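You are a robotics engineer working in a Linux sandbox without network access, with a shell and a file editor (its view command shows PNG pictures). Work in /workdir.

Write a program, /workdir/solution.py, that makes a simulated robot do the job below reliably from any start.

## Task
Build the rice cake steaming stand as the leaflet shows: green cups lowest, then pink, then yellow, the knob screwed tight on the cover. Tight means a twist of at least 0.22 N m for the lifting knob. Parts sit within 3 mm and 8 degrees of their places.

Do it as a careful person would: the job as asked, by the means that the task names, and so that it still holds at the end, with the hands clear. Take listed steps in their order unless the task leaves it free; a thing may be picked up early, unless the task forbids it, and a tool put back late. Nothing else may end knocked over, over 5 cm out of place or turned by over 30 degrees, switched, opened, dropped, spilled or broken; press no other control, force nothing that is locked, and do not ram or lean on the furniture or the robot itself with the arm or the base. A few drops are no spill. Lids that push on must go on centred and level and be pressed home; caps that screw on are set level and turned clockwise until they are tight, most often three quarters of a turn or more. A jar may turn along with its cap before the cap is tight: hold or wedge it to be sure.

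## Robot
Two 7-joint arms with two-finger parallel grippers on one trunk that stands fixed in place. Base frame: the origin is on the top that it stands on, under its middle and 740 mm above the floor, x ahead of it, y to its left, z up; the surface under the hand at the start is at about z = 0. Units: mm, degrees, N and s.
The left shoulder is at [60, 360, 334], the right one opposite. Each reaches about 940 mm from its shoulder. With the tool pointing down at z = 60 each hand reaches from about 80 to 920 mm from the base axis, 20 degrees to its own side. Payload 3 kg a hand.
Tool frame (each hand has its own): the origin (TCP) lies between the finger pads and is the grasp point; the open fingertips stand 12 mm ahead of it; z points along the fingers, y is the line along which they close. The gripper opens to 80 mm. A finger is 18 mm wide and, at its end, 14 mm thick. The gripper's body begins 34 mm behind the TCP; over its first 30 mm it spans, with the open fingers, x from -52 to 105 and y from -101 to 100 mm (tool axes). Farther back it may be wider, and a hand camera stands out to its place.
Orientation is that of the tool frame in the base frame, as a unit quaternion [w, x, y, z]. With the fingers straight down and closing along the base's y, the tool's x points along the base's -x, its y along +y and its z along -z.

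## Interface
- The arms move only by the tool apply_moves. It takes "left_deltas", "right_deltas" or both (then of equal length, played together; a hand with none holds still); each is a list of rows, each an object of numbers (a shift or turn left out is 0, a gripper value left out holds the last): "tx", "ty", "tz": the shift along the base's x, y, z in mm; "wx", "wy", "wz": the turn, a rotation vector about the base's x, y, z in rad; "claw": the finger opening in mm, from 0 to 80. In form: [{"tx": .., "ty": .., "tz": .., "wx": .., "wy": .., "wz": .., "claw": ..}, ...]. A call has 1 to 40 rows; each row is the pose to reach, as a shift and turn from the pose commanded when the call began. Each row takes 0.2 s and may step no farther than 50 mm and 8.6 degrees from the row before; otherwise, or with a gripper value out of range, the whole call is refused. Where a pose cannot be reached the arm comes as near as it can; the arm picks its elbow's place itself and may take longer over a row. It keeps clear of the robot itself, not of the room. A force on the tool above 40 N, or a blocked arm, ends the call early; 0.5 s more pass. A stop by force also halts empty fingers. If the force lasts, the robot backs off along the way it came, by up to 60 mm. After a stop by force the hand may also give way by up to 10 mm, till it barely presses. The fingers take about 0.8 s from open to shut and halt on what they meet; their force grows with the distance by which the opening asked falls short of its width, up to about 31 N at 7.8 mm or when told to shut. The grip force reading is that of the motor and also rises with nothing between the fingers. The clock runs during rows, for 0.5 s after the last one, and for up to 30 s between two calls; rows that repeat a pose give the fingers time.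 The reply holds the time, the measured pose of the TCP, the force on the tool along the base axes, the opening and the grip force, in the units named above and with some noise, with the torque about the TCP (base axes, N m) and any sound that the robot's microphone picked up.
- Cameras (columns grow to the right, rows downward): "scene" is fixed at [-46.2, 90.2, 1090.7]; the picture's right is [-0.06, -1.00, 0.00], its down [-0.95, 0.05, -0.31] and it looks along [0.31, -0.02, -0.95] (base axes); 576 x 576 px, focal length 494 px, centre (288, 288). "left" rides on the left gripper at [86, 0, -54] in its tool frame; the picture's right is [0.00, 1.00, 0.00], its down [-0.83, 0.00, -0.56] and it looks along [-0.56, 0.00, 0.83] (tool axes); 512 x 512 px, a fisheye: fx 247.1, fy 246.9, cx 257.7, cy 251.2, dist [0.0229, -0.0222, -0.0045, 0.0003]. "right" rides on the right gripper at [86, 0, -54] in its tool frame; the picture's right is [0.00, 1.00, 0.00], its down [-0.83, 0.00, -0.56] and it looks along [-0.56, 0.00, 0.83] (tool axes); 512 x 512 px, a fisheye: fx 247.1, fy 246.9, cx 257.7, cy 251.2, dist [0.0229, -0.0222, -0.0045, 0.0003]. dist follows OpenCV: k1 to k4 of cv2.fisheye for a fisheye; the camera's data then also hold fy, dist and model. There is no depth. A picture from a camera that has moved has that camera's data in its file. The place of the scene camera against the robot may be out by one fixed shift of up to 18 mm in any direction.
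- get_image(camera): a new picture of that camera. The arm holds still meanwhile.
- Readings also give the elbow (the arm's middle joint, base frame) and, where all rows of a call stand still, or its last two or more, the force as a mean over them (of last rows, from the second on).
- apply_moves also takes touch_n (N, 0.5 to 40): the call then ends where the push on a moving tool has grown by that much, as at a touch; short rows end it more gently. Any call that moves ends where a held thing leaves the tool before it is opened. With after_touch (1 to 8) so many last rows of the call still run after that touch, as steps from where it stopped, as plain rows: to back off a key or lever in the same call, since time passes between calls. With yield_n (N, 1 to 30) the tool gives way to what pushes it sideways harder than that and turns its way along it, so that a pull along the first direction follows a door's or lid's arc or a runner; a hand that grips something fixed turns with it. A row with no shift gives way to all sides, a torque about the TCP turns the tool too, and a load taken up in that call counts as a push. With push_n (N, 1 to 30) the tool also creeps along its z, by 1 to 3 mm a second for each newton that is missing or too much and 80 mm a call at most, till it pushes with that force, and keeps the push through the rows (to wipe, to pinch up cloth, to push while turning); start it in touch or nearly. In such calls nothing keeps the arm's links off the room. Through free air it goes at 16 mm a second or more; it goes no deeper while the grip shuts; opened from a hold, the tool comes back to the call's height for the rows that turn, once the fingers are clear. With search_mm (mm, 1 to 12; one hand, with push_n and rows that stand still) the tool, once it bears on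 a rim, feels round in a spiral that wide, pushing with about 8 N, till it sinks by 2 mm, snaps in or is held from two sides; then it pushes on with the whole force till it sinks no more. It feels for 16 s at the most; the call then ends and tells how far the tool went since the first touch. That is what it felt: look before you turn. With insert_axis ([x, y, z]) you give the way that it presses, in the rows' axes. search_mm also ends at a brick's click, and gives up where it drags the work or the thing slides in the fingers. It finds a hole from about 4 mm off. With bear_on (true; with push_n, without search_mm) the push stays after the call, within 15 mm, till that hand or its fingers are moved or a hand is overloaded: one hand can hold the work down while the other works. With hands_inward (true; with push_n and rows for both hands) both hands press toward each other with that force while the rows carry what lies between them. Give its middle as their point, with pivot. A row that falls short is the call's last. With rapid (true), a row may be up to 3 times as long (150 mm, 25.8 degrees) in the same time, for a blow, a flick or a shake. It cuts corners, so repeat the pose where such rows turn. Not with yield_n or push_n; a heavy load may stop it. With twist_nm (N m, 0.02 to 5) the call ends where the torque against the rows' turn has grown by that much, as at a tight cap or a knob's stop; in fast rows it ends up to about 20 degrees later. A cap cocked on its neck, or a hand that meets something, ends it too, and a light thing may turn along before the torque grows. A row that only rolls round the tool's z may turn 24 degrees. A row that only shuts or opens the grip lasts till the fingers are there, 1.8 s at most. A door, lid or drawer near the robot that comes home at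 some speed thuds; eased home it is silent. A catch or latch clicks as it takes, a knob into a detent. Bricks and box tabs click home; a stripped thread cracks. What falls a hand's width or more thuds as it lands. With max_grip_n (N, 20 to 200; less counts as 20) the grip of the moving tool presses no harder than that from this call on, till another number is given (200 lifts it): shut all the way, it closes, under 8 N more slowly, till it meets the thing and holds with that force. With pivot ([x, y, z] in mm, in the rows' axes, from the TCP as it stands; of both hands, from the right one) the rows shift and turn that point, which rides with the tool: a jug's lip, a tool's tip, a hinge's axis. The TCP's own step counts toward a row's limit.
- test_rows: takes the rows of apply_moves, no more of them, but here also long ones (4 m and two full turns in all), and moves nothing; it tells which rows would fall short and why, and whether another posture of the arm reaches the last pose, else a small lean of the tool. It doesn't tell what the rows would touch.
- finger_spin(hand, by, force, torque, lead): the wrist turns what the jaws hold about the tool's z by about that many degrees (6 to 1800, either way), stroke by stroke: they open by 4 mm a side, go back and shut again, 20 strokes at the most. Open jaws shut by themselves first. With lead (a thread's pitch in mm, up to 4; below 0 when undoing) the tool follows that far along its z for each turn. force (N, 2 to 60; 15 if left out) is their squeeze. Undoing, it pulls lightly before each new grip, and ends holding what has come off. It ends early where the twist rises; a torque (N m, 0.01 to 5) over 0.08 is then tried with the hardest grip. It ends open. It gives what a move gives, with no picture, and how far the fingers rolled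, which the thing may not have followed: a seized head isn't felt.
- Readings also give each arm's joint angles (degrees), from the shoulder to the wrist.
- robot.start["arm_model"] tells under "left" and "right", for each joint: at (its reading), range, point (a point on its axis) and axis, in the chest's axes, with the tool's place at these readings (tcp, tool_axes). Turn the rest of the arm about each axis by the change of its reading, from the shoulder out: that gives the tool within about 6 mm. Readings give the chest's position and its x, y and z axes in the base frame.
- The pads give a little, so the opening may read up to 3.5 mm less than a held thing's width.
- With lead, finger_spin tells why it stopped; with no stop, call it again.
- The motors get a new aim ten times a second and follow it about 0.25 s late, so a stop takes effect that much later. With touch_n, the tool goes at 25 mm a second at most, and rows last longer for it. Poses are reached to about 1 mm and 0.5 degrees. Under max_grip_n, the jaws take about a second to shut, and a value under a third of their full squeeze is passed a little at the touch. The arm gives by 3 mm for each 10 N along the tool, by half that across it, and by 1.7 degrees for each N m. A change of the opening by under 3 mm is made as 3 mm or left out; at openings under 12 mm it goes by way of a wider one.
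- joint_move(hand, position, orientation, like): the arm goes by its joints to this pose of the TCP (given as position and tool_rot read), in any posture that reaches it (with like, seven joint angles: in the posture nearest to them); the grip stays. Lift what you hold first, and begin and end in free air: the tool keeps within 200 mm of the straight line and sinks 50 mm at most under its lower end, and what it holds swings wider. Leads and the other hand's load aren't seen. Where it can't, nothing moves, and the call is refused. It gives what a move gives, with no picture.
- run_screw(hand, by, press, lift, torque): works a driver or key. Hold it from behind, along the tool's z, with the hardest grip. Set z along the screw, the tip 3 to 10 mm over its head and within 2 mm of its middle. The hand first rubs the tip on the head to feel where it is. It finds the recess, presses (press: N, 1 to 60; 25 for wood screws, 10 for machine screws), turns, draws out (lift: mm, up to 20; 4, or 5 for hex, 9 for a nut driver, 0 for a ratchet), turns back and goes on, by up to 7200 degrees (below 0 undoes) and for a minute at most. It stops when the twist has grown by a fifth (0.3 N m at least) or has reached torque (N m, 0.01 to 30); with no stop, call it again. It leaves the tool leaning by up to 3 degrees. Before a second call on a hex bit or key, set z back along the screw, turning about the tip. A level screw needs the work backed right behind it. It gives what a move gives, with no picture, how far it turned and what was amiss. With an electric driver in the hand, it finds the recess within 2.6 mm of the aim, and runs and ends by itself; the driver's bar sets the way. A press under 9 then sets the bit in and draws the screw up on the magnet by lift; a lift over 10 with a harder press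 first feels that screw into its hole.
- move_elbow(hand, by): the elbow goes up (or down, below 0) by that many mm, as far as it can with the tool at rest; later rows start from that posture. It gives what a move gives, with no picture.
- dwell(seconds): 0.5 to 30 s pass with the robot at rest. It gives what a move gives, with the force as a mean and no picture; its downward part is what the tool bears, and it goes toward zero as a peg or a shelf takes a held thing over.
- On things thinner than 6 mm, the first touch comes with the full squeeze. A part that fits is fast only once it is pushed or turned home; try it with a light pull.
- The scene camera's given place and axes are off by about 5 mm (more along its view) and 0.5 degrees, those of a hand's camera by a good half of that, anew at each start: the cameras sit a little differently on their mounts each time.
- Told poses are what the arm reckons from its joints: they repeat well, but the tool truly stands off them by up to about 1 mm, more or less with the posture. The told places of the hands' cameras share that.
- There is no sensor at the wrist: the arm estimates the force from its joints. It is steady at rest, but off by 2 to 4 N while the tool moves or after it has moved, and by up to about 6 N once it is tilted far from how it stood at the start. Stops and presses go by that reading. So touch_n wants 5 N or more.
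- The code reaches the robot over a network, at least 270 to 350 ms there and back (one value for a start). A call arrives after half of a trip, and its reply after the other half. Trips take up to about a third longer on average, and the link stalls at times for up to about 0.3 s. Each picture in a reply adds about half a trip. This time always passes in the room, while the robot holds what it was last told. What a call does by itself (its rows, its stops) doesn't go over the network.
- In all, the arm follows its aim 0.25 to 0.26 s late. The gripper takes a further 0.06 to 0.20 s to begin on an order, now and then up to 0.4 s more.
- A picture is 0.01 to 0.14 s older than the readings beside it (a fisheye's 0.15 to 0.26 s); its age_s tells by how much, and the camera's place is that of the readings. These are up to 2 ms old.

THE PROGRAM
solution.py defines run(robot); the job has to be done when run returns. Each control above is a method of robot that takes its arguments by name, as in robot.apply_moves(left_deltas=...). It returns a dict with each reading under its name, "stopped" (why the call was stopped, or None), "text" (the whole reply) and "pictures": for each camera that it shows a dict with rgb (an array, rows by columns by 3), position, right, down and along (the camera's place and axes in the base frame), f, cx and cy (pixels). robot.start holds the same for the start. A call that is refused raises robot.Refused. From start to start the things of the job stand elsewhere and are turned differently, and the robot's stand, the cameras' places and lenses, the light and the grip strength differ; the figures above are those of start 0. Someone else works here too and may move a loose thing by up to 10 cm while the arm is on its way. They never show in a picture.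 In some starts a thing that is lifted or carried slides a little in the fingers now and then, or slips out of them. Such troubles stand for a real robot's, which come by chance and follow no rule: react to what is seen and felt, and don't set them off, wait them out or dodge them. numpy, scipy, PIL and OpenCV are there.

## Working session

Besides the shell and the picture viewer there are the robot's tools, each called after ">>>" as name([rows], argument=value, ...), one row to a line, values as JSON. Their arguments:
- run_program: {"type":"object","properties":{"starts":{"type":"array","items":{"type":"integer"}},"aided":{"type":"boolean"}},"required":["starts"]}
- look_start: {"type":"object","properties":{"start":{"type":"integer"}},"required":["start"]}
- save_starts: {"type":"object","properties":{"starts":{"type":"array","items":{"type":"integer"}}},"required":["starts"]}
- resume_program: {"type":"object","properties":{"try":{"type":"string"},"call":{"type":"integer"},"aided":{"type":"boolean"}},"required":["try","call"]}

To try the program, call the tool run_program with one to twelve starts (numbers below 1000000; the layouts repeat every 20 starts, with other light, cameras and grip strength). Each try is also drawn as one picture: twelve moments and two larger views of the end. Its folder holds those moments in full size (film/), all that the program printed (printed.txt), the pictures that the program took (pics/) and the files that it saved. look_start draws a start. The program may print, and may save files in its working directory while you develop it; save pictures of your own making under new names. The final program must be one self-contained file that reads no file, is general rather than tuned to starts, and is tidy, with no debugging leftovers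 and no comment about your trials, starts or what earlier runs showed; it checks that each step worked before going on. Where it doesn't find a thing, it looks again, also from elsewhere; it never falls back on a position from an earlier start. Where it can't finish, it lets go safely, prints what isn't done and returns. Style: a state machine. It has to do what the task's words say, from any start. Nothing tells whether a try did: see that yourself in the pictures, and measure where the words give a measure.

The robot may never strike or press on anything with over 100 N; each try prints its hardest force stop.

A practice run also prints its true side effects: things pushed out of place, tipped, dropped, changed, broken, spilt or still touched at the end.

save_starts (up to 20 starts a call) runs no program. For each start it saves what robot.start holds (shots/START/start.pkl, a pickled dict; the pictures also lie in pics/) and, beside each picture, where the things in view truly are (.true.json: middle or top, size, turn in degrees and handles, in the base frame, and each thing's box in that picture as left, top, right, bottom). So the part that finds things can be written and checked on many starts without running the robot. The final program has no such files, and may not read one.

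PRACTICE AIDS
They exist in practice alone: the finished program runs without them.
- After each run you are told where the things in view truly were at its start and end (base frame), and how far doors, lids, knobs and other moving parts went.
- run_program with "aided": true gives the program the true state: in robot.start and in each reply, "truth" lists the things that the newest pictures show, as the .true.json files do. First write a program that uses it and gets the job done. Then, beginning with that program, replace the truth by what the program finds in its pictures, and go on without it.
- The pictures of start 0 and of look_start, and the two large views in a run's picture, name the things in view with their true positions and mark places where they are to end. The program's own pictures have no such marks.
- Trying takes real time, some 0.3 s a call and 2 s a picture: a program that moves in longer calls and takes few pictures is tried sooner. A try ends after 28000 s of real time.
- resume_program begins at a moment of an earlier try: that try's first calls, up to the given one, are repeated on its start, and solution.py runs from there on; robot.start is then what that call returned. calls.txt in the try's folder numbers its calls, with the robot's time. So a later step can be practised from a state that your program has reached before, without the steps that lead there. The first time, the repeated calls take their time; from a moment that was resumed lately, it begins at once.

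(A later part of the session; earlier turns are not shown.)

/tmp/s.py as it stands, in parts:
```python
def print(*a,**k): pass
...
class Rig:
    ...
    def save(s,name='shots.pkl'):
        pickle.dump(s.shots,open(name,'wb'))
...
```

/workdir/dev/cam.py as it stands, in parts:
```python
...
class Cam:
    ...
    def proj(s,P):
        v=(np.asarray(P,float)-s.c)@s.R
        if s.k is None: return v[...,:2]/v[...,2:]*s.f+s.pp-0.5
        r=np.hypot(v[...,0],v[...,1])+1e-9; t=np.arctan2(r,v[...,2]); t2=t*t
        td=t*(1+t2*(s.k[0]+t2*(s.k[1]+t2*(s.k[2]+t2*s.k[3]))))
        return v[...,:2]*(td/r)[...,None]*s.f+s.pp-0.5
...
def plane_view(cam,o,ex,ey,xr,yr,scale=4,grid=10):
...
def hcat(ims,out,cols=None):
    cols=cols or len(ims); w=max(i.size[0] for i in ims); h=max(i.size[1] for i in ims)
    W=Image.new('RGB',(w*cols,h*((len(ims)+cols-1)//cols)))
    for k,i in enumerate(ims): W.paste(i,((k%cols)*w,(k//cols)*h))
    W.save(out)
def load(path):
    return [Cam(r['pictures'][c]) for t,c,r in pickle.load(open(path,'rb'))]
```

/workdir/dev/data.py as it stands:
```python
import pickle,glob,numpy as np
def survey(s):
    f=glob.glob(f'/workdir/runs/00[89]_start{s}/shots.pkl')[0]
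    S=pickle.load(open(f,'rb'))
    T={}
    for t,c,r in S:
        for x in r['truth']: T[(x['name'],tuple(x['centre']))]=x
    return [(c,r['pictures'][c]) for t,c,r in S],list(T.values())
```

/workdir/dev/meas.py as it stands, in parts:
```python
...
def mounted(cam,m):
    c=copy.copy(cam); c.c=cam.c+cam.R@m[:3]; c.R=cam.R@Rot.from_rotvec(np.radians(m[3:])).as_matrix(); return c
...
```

View /tmp/a.png

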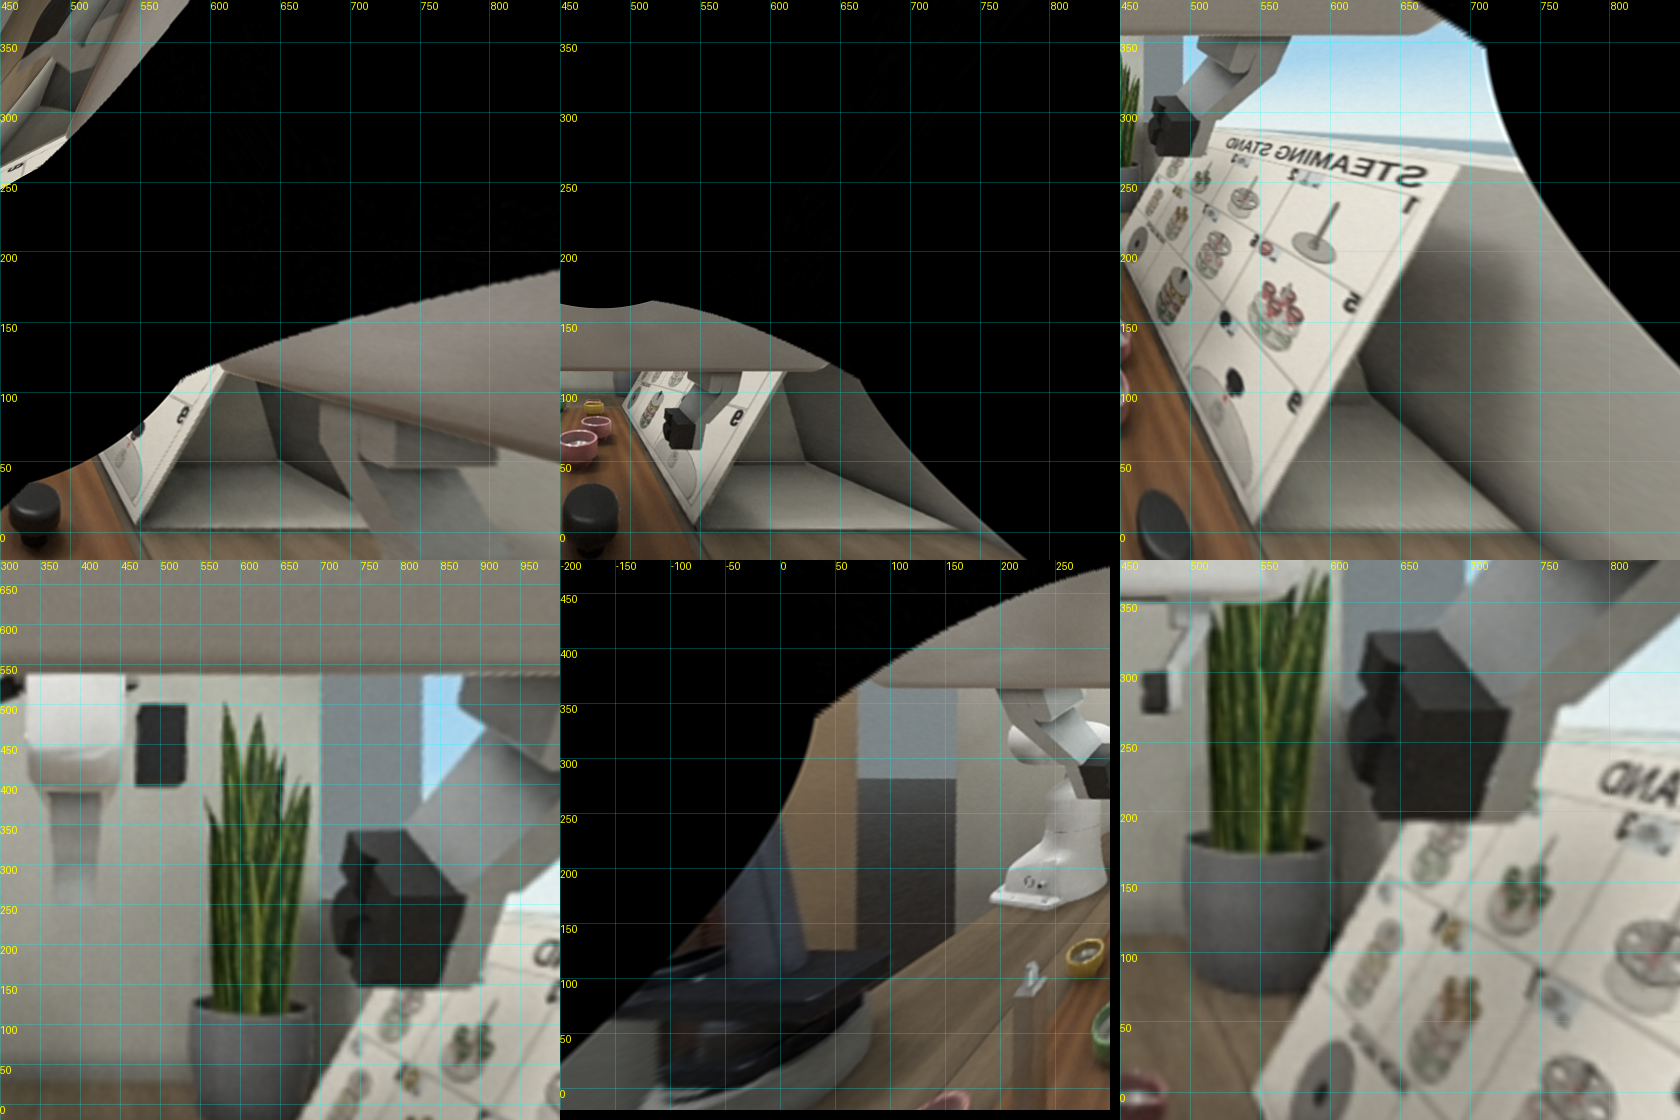

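```bash
cd /workdir/dev; cat >> data.py <<'E'
SY={0:100,1:50,2:-50,3:50,4:50,5:-130,6:100,7:250,8:-50,9:-50,10:-50,11:50,12:-50,13:50,14:0,15:50,16:150,17:-50,18:50,19:-50}
E
python3 - <<'E'
from data import *
from cam import *
import matplotlib
E
python3 - <<'E'
from data import *
from cam import *
H=np.zeros((2,400,400))
for s in range(20):
    V,T=survey(s); out=[]
    for i in (3,5):
        c=Cam(V[i][1])
        X,Y=np.meshgrid(np.arange(160,530,1.5),np.arange(-480,400,1.5)+SY[s]); P=np.stack([X,Y,0*X+14],-1)
        uv=c.proj(P).astype(np.float32); ok=(np.linalg.norm(uv-c.pp,axis=-1)<230)
        im=cv2.remap(cv2.GaussianBlur(c.rgb,(0,0),0.7),uv[...,0],uv[...,1],cv2.INTER_LINEAR).astype(float)+2
        b=ok&(X>230)&(abs(Y-SY[s])<390); t=ok&(X<200)
        med=np.median(im[b],0); tm=np.median(im[t],0)
        out.append(f'{med} {np.log(med[0]/med[1]):.2f} {np.log(med[2]/med[1]):.2f} table {np.log(tm[0]/tm[1]*med[1]/med[0]):.2f} {np.log(tm[2]/tm[1]*med[1]/med[2]):.2f}')
        l=np.log(im[ok]/med); a=l[:,0]-l[:,1]; bb=l[:,2]-l[:,1]
        H[0]+=np.histogram2d(a,bb,400,[[-1.2,.8],[-1,1]])[0]
    print(s,*out)
Image.fromarray((np.log1p(H[0])/np.log1p(H[0].max())*255*1.3).clip(0,255).astype(np.uint8)).resize((800,800)).save('/tmp/a.png')
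im=Image.open('/tmp/a.png').convert('RGB'); d=ImageDraw.Draw(im)
for k in range(11): d.text((0,k*80),f'{-1.2+k*.2:.1f}',fill='yellow'); d.text((k*80,0),f'{-1+k*.2:.1f}',fill='cyan')
im.save('/tmp/a.png')
E
```

```text
0 [121.  90.  65.] 0.30 -0.33 table -0.17 0.14 [143. 103.  75.] 0.33 -0.32 table -0.16 0.10
1 [187. 136.  96.] 0.32 -0.35 table -0.17 0.12 [158. 117.  82.] 0.30 -0.36 table -0.16 0.12
2 [129.  94.  67.] 0.32 -0.34 table -0.18 0.13 [142. 102.  72.] 0.33 -0.35 table -0.19 0.12
3 [132.  94.  69.] 0.34 -0.31 table -0.15 0.10 [138. 100.  74.] 0.32 -0.30 table -0.16 0.11
4 [150. 107.  78.] 0.34 -0.32 table -0.21 0.12 [145. 107.  78.] 0.30 -0.32 table -0.20 0.11
5 [146. 110.  81.] 0.28 -0.31 table -0.19 0.12 [129.  96.  70.] 0.30 -0.32 table -0.20 0.11
6 [140.  92.  62.] 0.42 -0.39 table -0.19 0.14 [128.  94.  70.] 0.31 -0.29 table -0.18 0.09
7 [117.  86.  58.] 0.31 -0.39 table -0.15 0.11 [132.  97.  68.] 0.31 -0.36 table -0.16 0.12
8 [131.  95.  70.] 0.32 -0.31 table -0.17 0.10 [119.  86.  61.] 0.32 -0.34 table -0.17 0.12
9 [131.  95.  70.] 0.32 -0.31 table -0.17 0.10 [113.  85.  63.] 0.28 -0.30 table -0.16 0.11
10 [138. 102.  73.] 0.30 -0.33 table -0.17 0.11 [145. 111.  82.] 0.27 -0.30 table -0.17 0.10
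11 [106.  77.  52.] 0.32 -0.39 table -0.17 0.13 [148. 110.  79.] 0.30 -0.33 table -0.16 0.11
12 [150. 113.  84.] 0.28 -0.30 table -0.18 0.11 [133. 101.  76.] 0.28 -0.28 table -0.19 0.12
13 [114.  85.  62.] 0.29 -0.32 table -0.19 0.11 [136. 100.  72.] 0.31 -0.33 table -0.18 0.10
14 [128.  97.  70.] 0.28 -0.33 table -0.17 0.12 [135. 101.  72.] 0.29 -0.34 table -0.17 0.11
15 [131.  94.  66.] 0.33 -0.35 table -0.18 0.12 [134.  94.  67.] 0.35 -0.34 table -0.17 0.11
16 [133. 100.  72.] 0.29 -0.33 table -0.17 0.11 [173. 126.  91.] 0.32 -0.33 table -0.17 0.09
17 [156. 111.  79.] 0.34 -0.34 table -0.19 0.12 [147. 106.  74.] 0.33 -0.36 table -0.18 0.13
18 [153. 111.  79.] 0.32 -0.34 table -0.18 0.10 [153. 114.  80.] 0.29 -0.35 table -0.16 0.12
19 [125.  90.  62.] 0.33 -0.37 table -0.18 0.13 [141.  97.  65.] 0.37 -0.40 table -0.19 0.12Traceback (most recent call last):
  File "<stdin>", line 3, in <module>
ModuleNotFoundError: No module named 'matplotlib'
```

View /tmp/a.png

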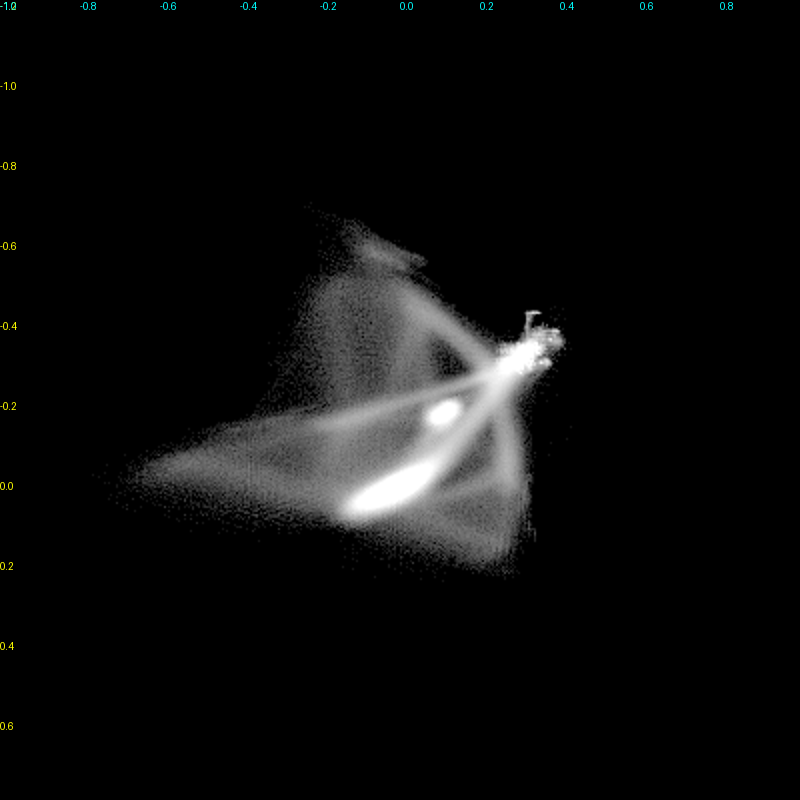

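```bash
cd /workdir/dev; ls ../runs/006_start0/pics | grep png | tr '\n' ' '; python3 - <<'E'
from cam import *
A=load('../runs/004_start0/shots.pkl'); B=load('../runs/005_start0/shots.pkl'); D=load('../runs/007_start0/shots.pkl')
import glob
F=sorted(glob.glob('../runs/006_start0/pics/*right.png'))
ims=[Image.fromarray(c.rgb) for c in (A[6],A[8],A[10],B[3],B[8],D[9])]+[Image.open(f) for f in F[-6:]]
hcat([i.crop((0,0,512,420)) for i in ims],'/tmp/a.png',4)
E
```

```text
000_left.png 000_right.png 000_scene.png 014_left.png 016_scene.png 020_right.png 022_right.png 026_right.png 028_right.png 030_right.png 033_right.png 037_right.png 039_scene.png 043_right.png 045_right.png 049_right.png 051_right.png 053_right.png 
```

View /tmp/a.png

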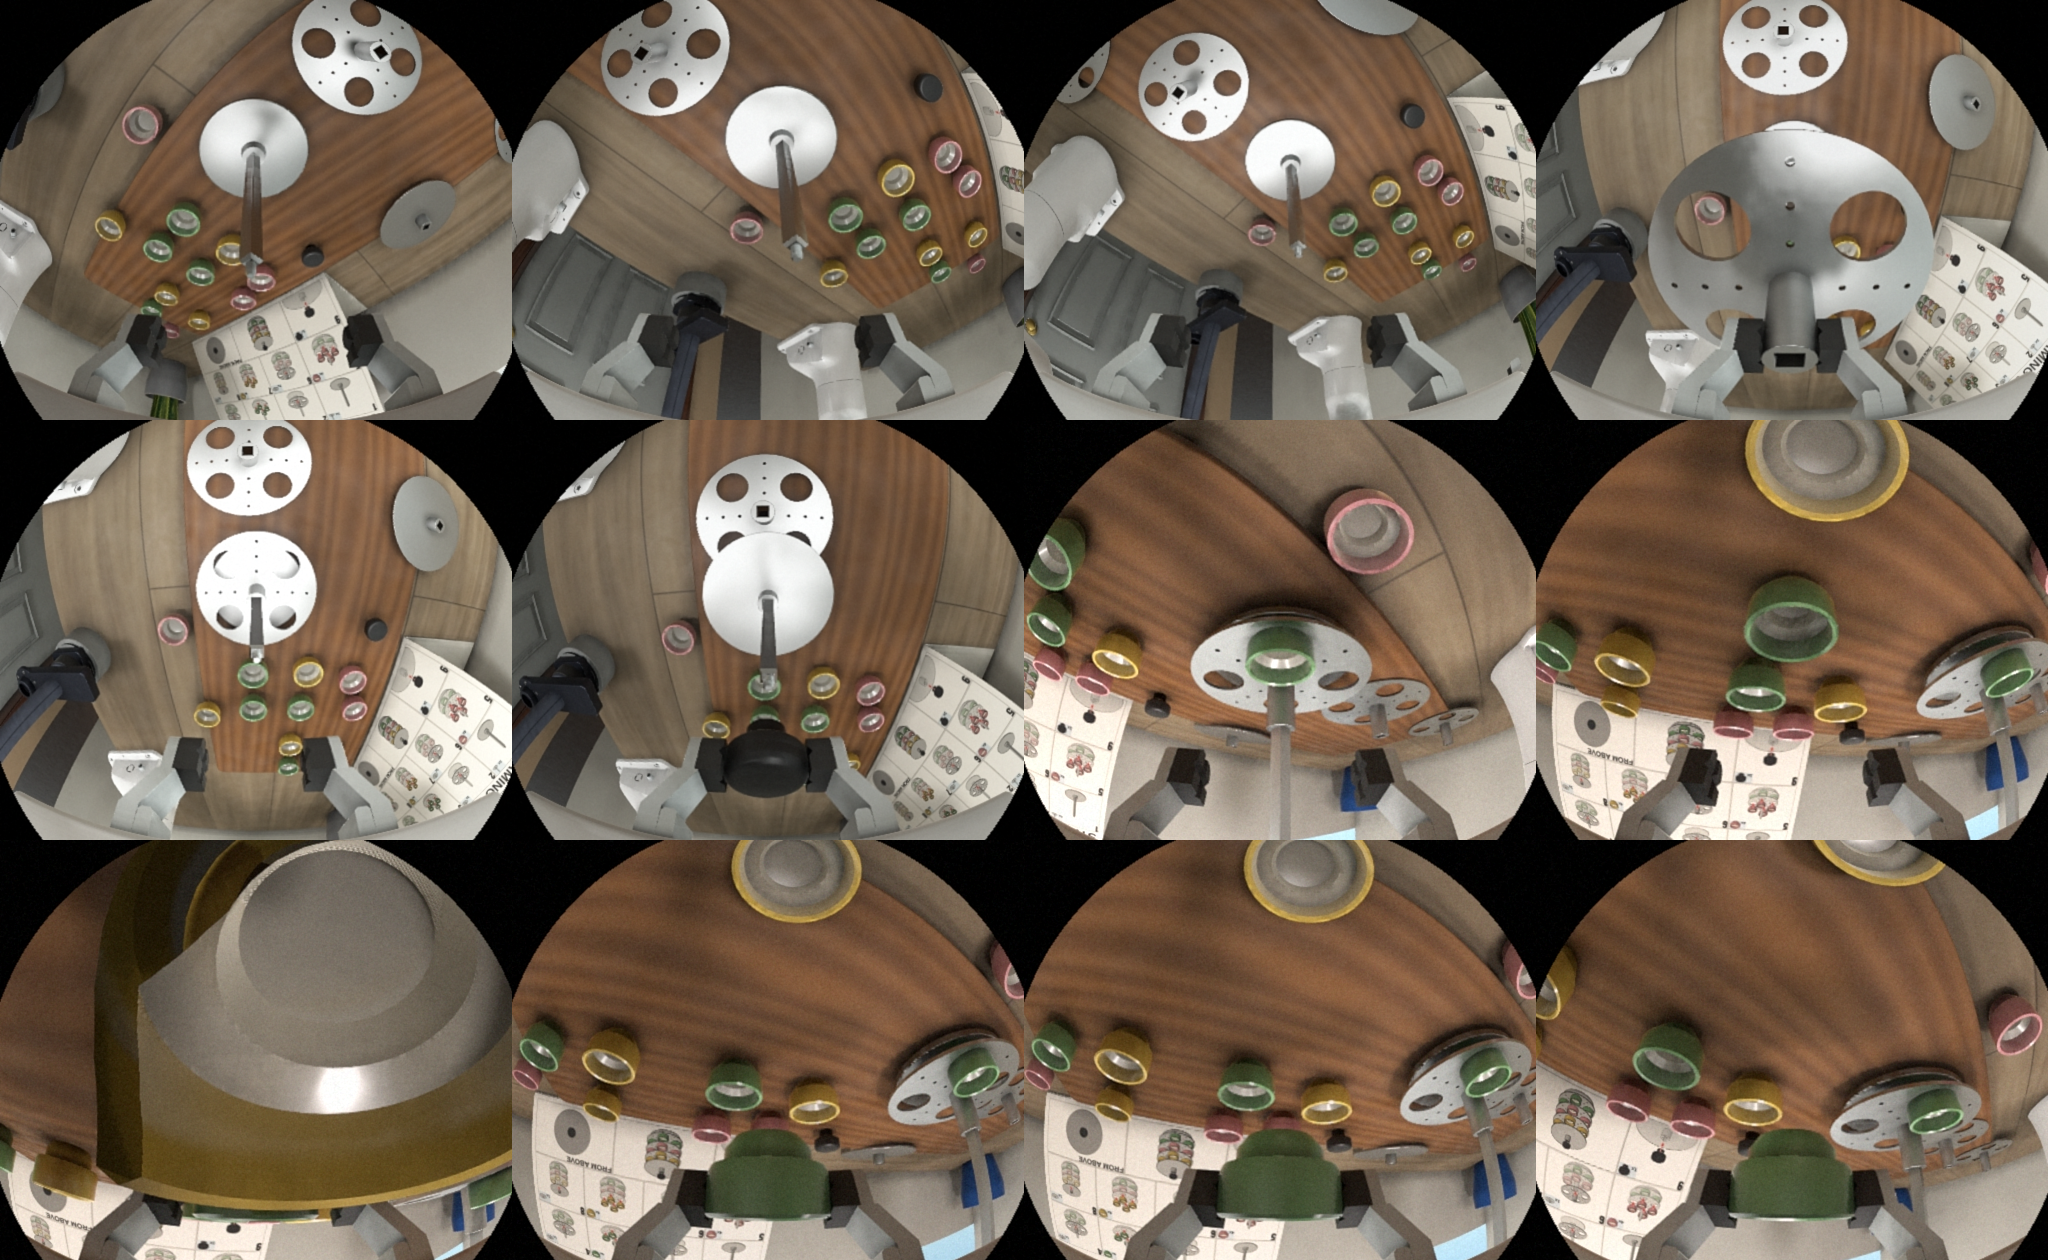

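```bash
cd /workdir/dev; cat ../runs/006_start0/pics/051_right.json; echo; python3 - <<'E'
from cam import *
from meas import mounted
import json
def js(f):
    d=json.load(open(f+'.json')); d['rgb']=np.array(Image.open(f+'.png').convert('RGB')); return Cam(d)
c=mounted(js('../runs/006_start0/pics/053_right'),np.array([1.6,0,11,0,0,0]))
c0=js('../runs/006_start0/pics/053_right')
Rc=np.array([[0,-.83,-.56],[1,0,0],[0,-.56,.83]]); u,_,v=np.linalg.svd(Rc); Rc=u@v
Rt=c0.R@Rc.T; tcp=c0.c-Rt@[86,0,-54]; print(tcp,Rt.round(2))
c.rgb=(np.power(c.rgb/255,0.6)*255).astype(np.uint8)
a=plane_view(c,tcp,Rt[:,1],[0,0,1],(-35,35),(-35,15),scale=11,grid=5)
A=load('../runs/004_start0/shots.pkl')
ims=[a]
for i in (18,19,20):
    k=mounted(A[i],np.array([1.2,1,3.3,0,0,0])); k.rgb=(np.power(k.rgb/255,0.6)*255).astype(np.uint8)
    o=np.array([477,48,14.]); d=o-k.c; print(k.c,np.degrees(np.arctan2(-d[2]-20,np.hypot(d[0],d[1])))); d[2]=0; d/=np.linalg.norm(d)
    ims.append(plane_view(k,o,[d[1],-d[0],0],[0,0,1],(-35,35),(-10,40),scale=11,grid=5))
hcat(ims,'/tmp/a.png',2)
E
```

```text
{"position": [205.6, -124.5, 143.4], "right": [-0.3396, 0.9405, -0.0021], "down": [0.4853, 0.1771, 0.8563], "along": [0.8057, 0.2898, -0.5165], "f": 247.1, "cx": 257.7, "cy": 251.2, "fy": 246.9, "dist": [0.0229, -0.0222, -0.0045, 0.0003], "model": "fisheye", "age_s": 0.249}
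[309.31937803 -51.92011635 117.3145032 ] [[-0.62 -0.73  0.29]
 [-0.67  0.68  0.3 ]
 [-0.42 -0.01 -0.91]]
[152.78645916 473.10956698 201.64364082] 17.409736448570392
[152.38742182 473.40775029 141.94382209] 11.404760965635033
[153.08584355 473.30078597 221.33797376] 19.31168551497377
```

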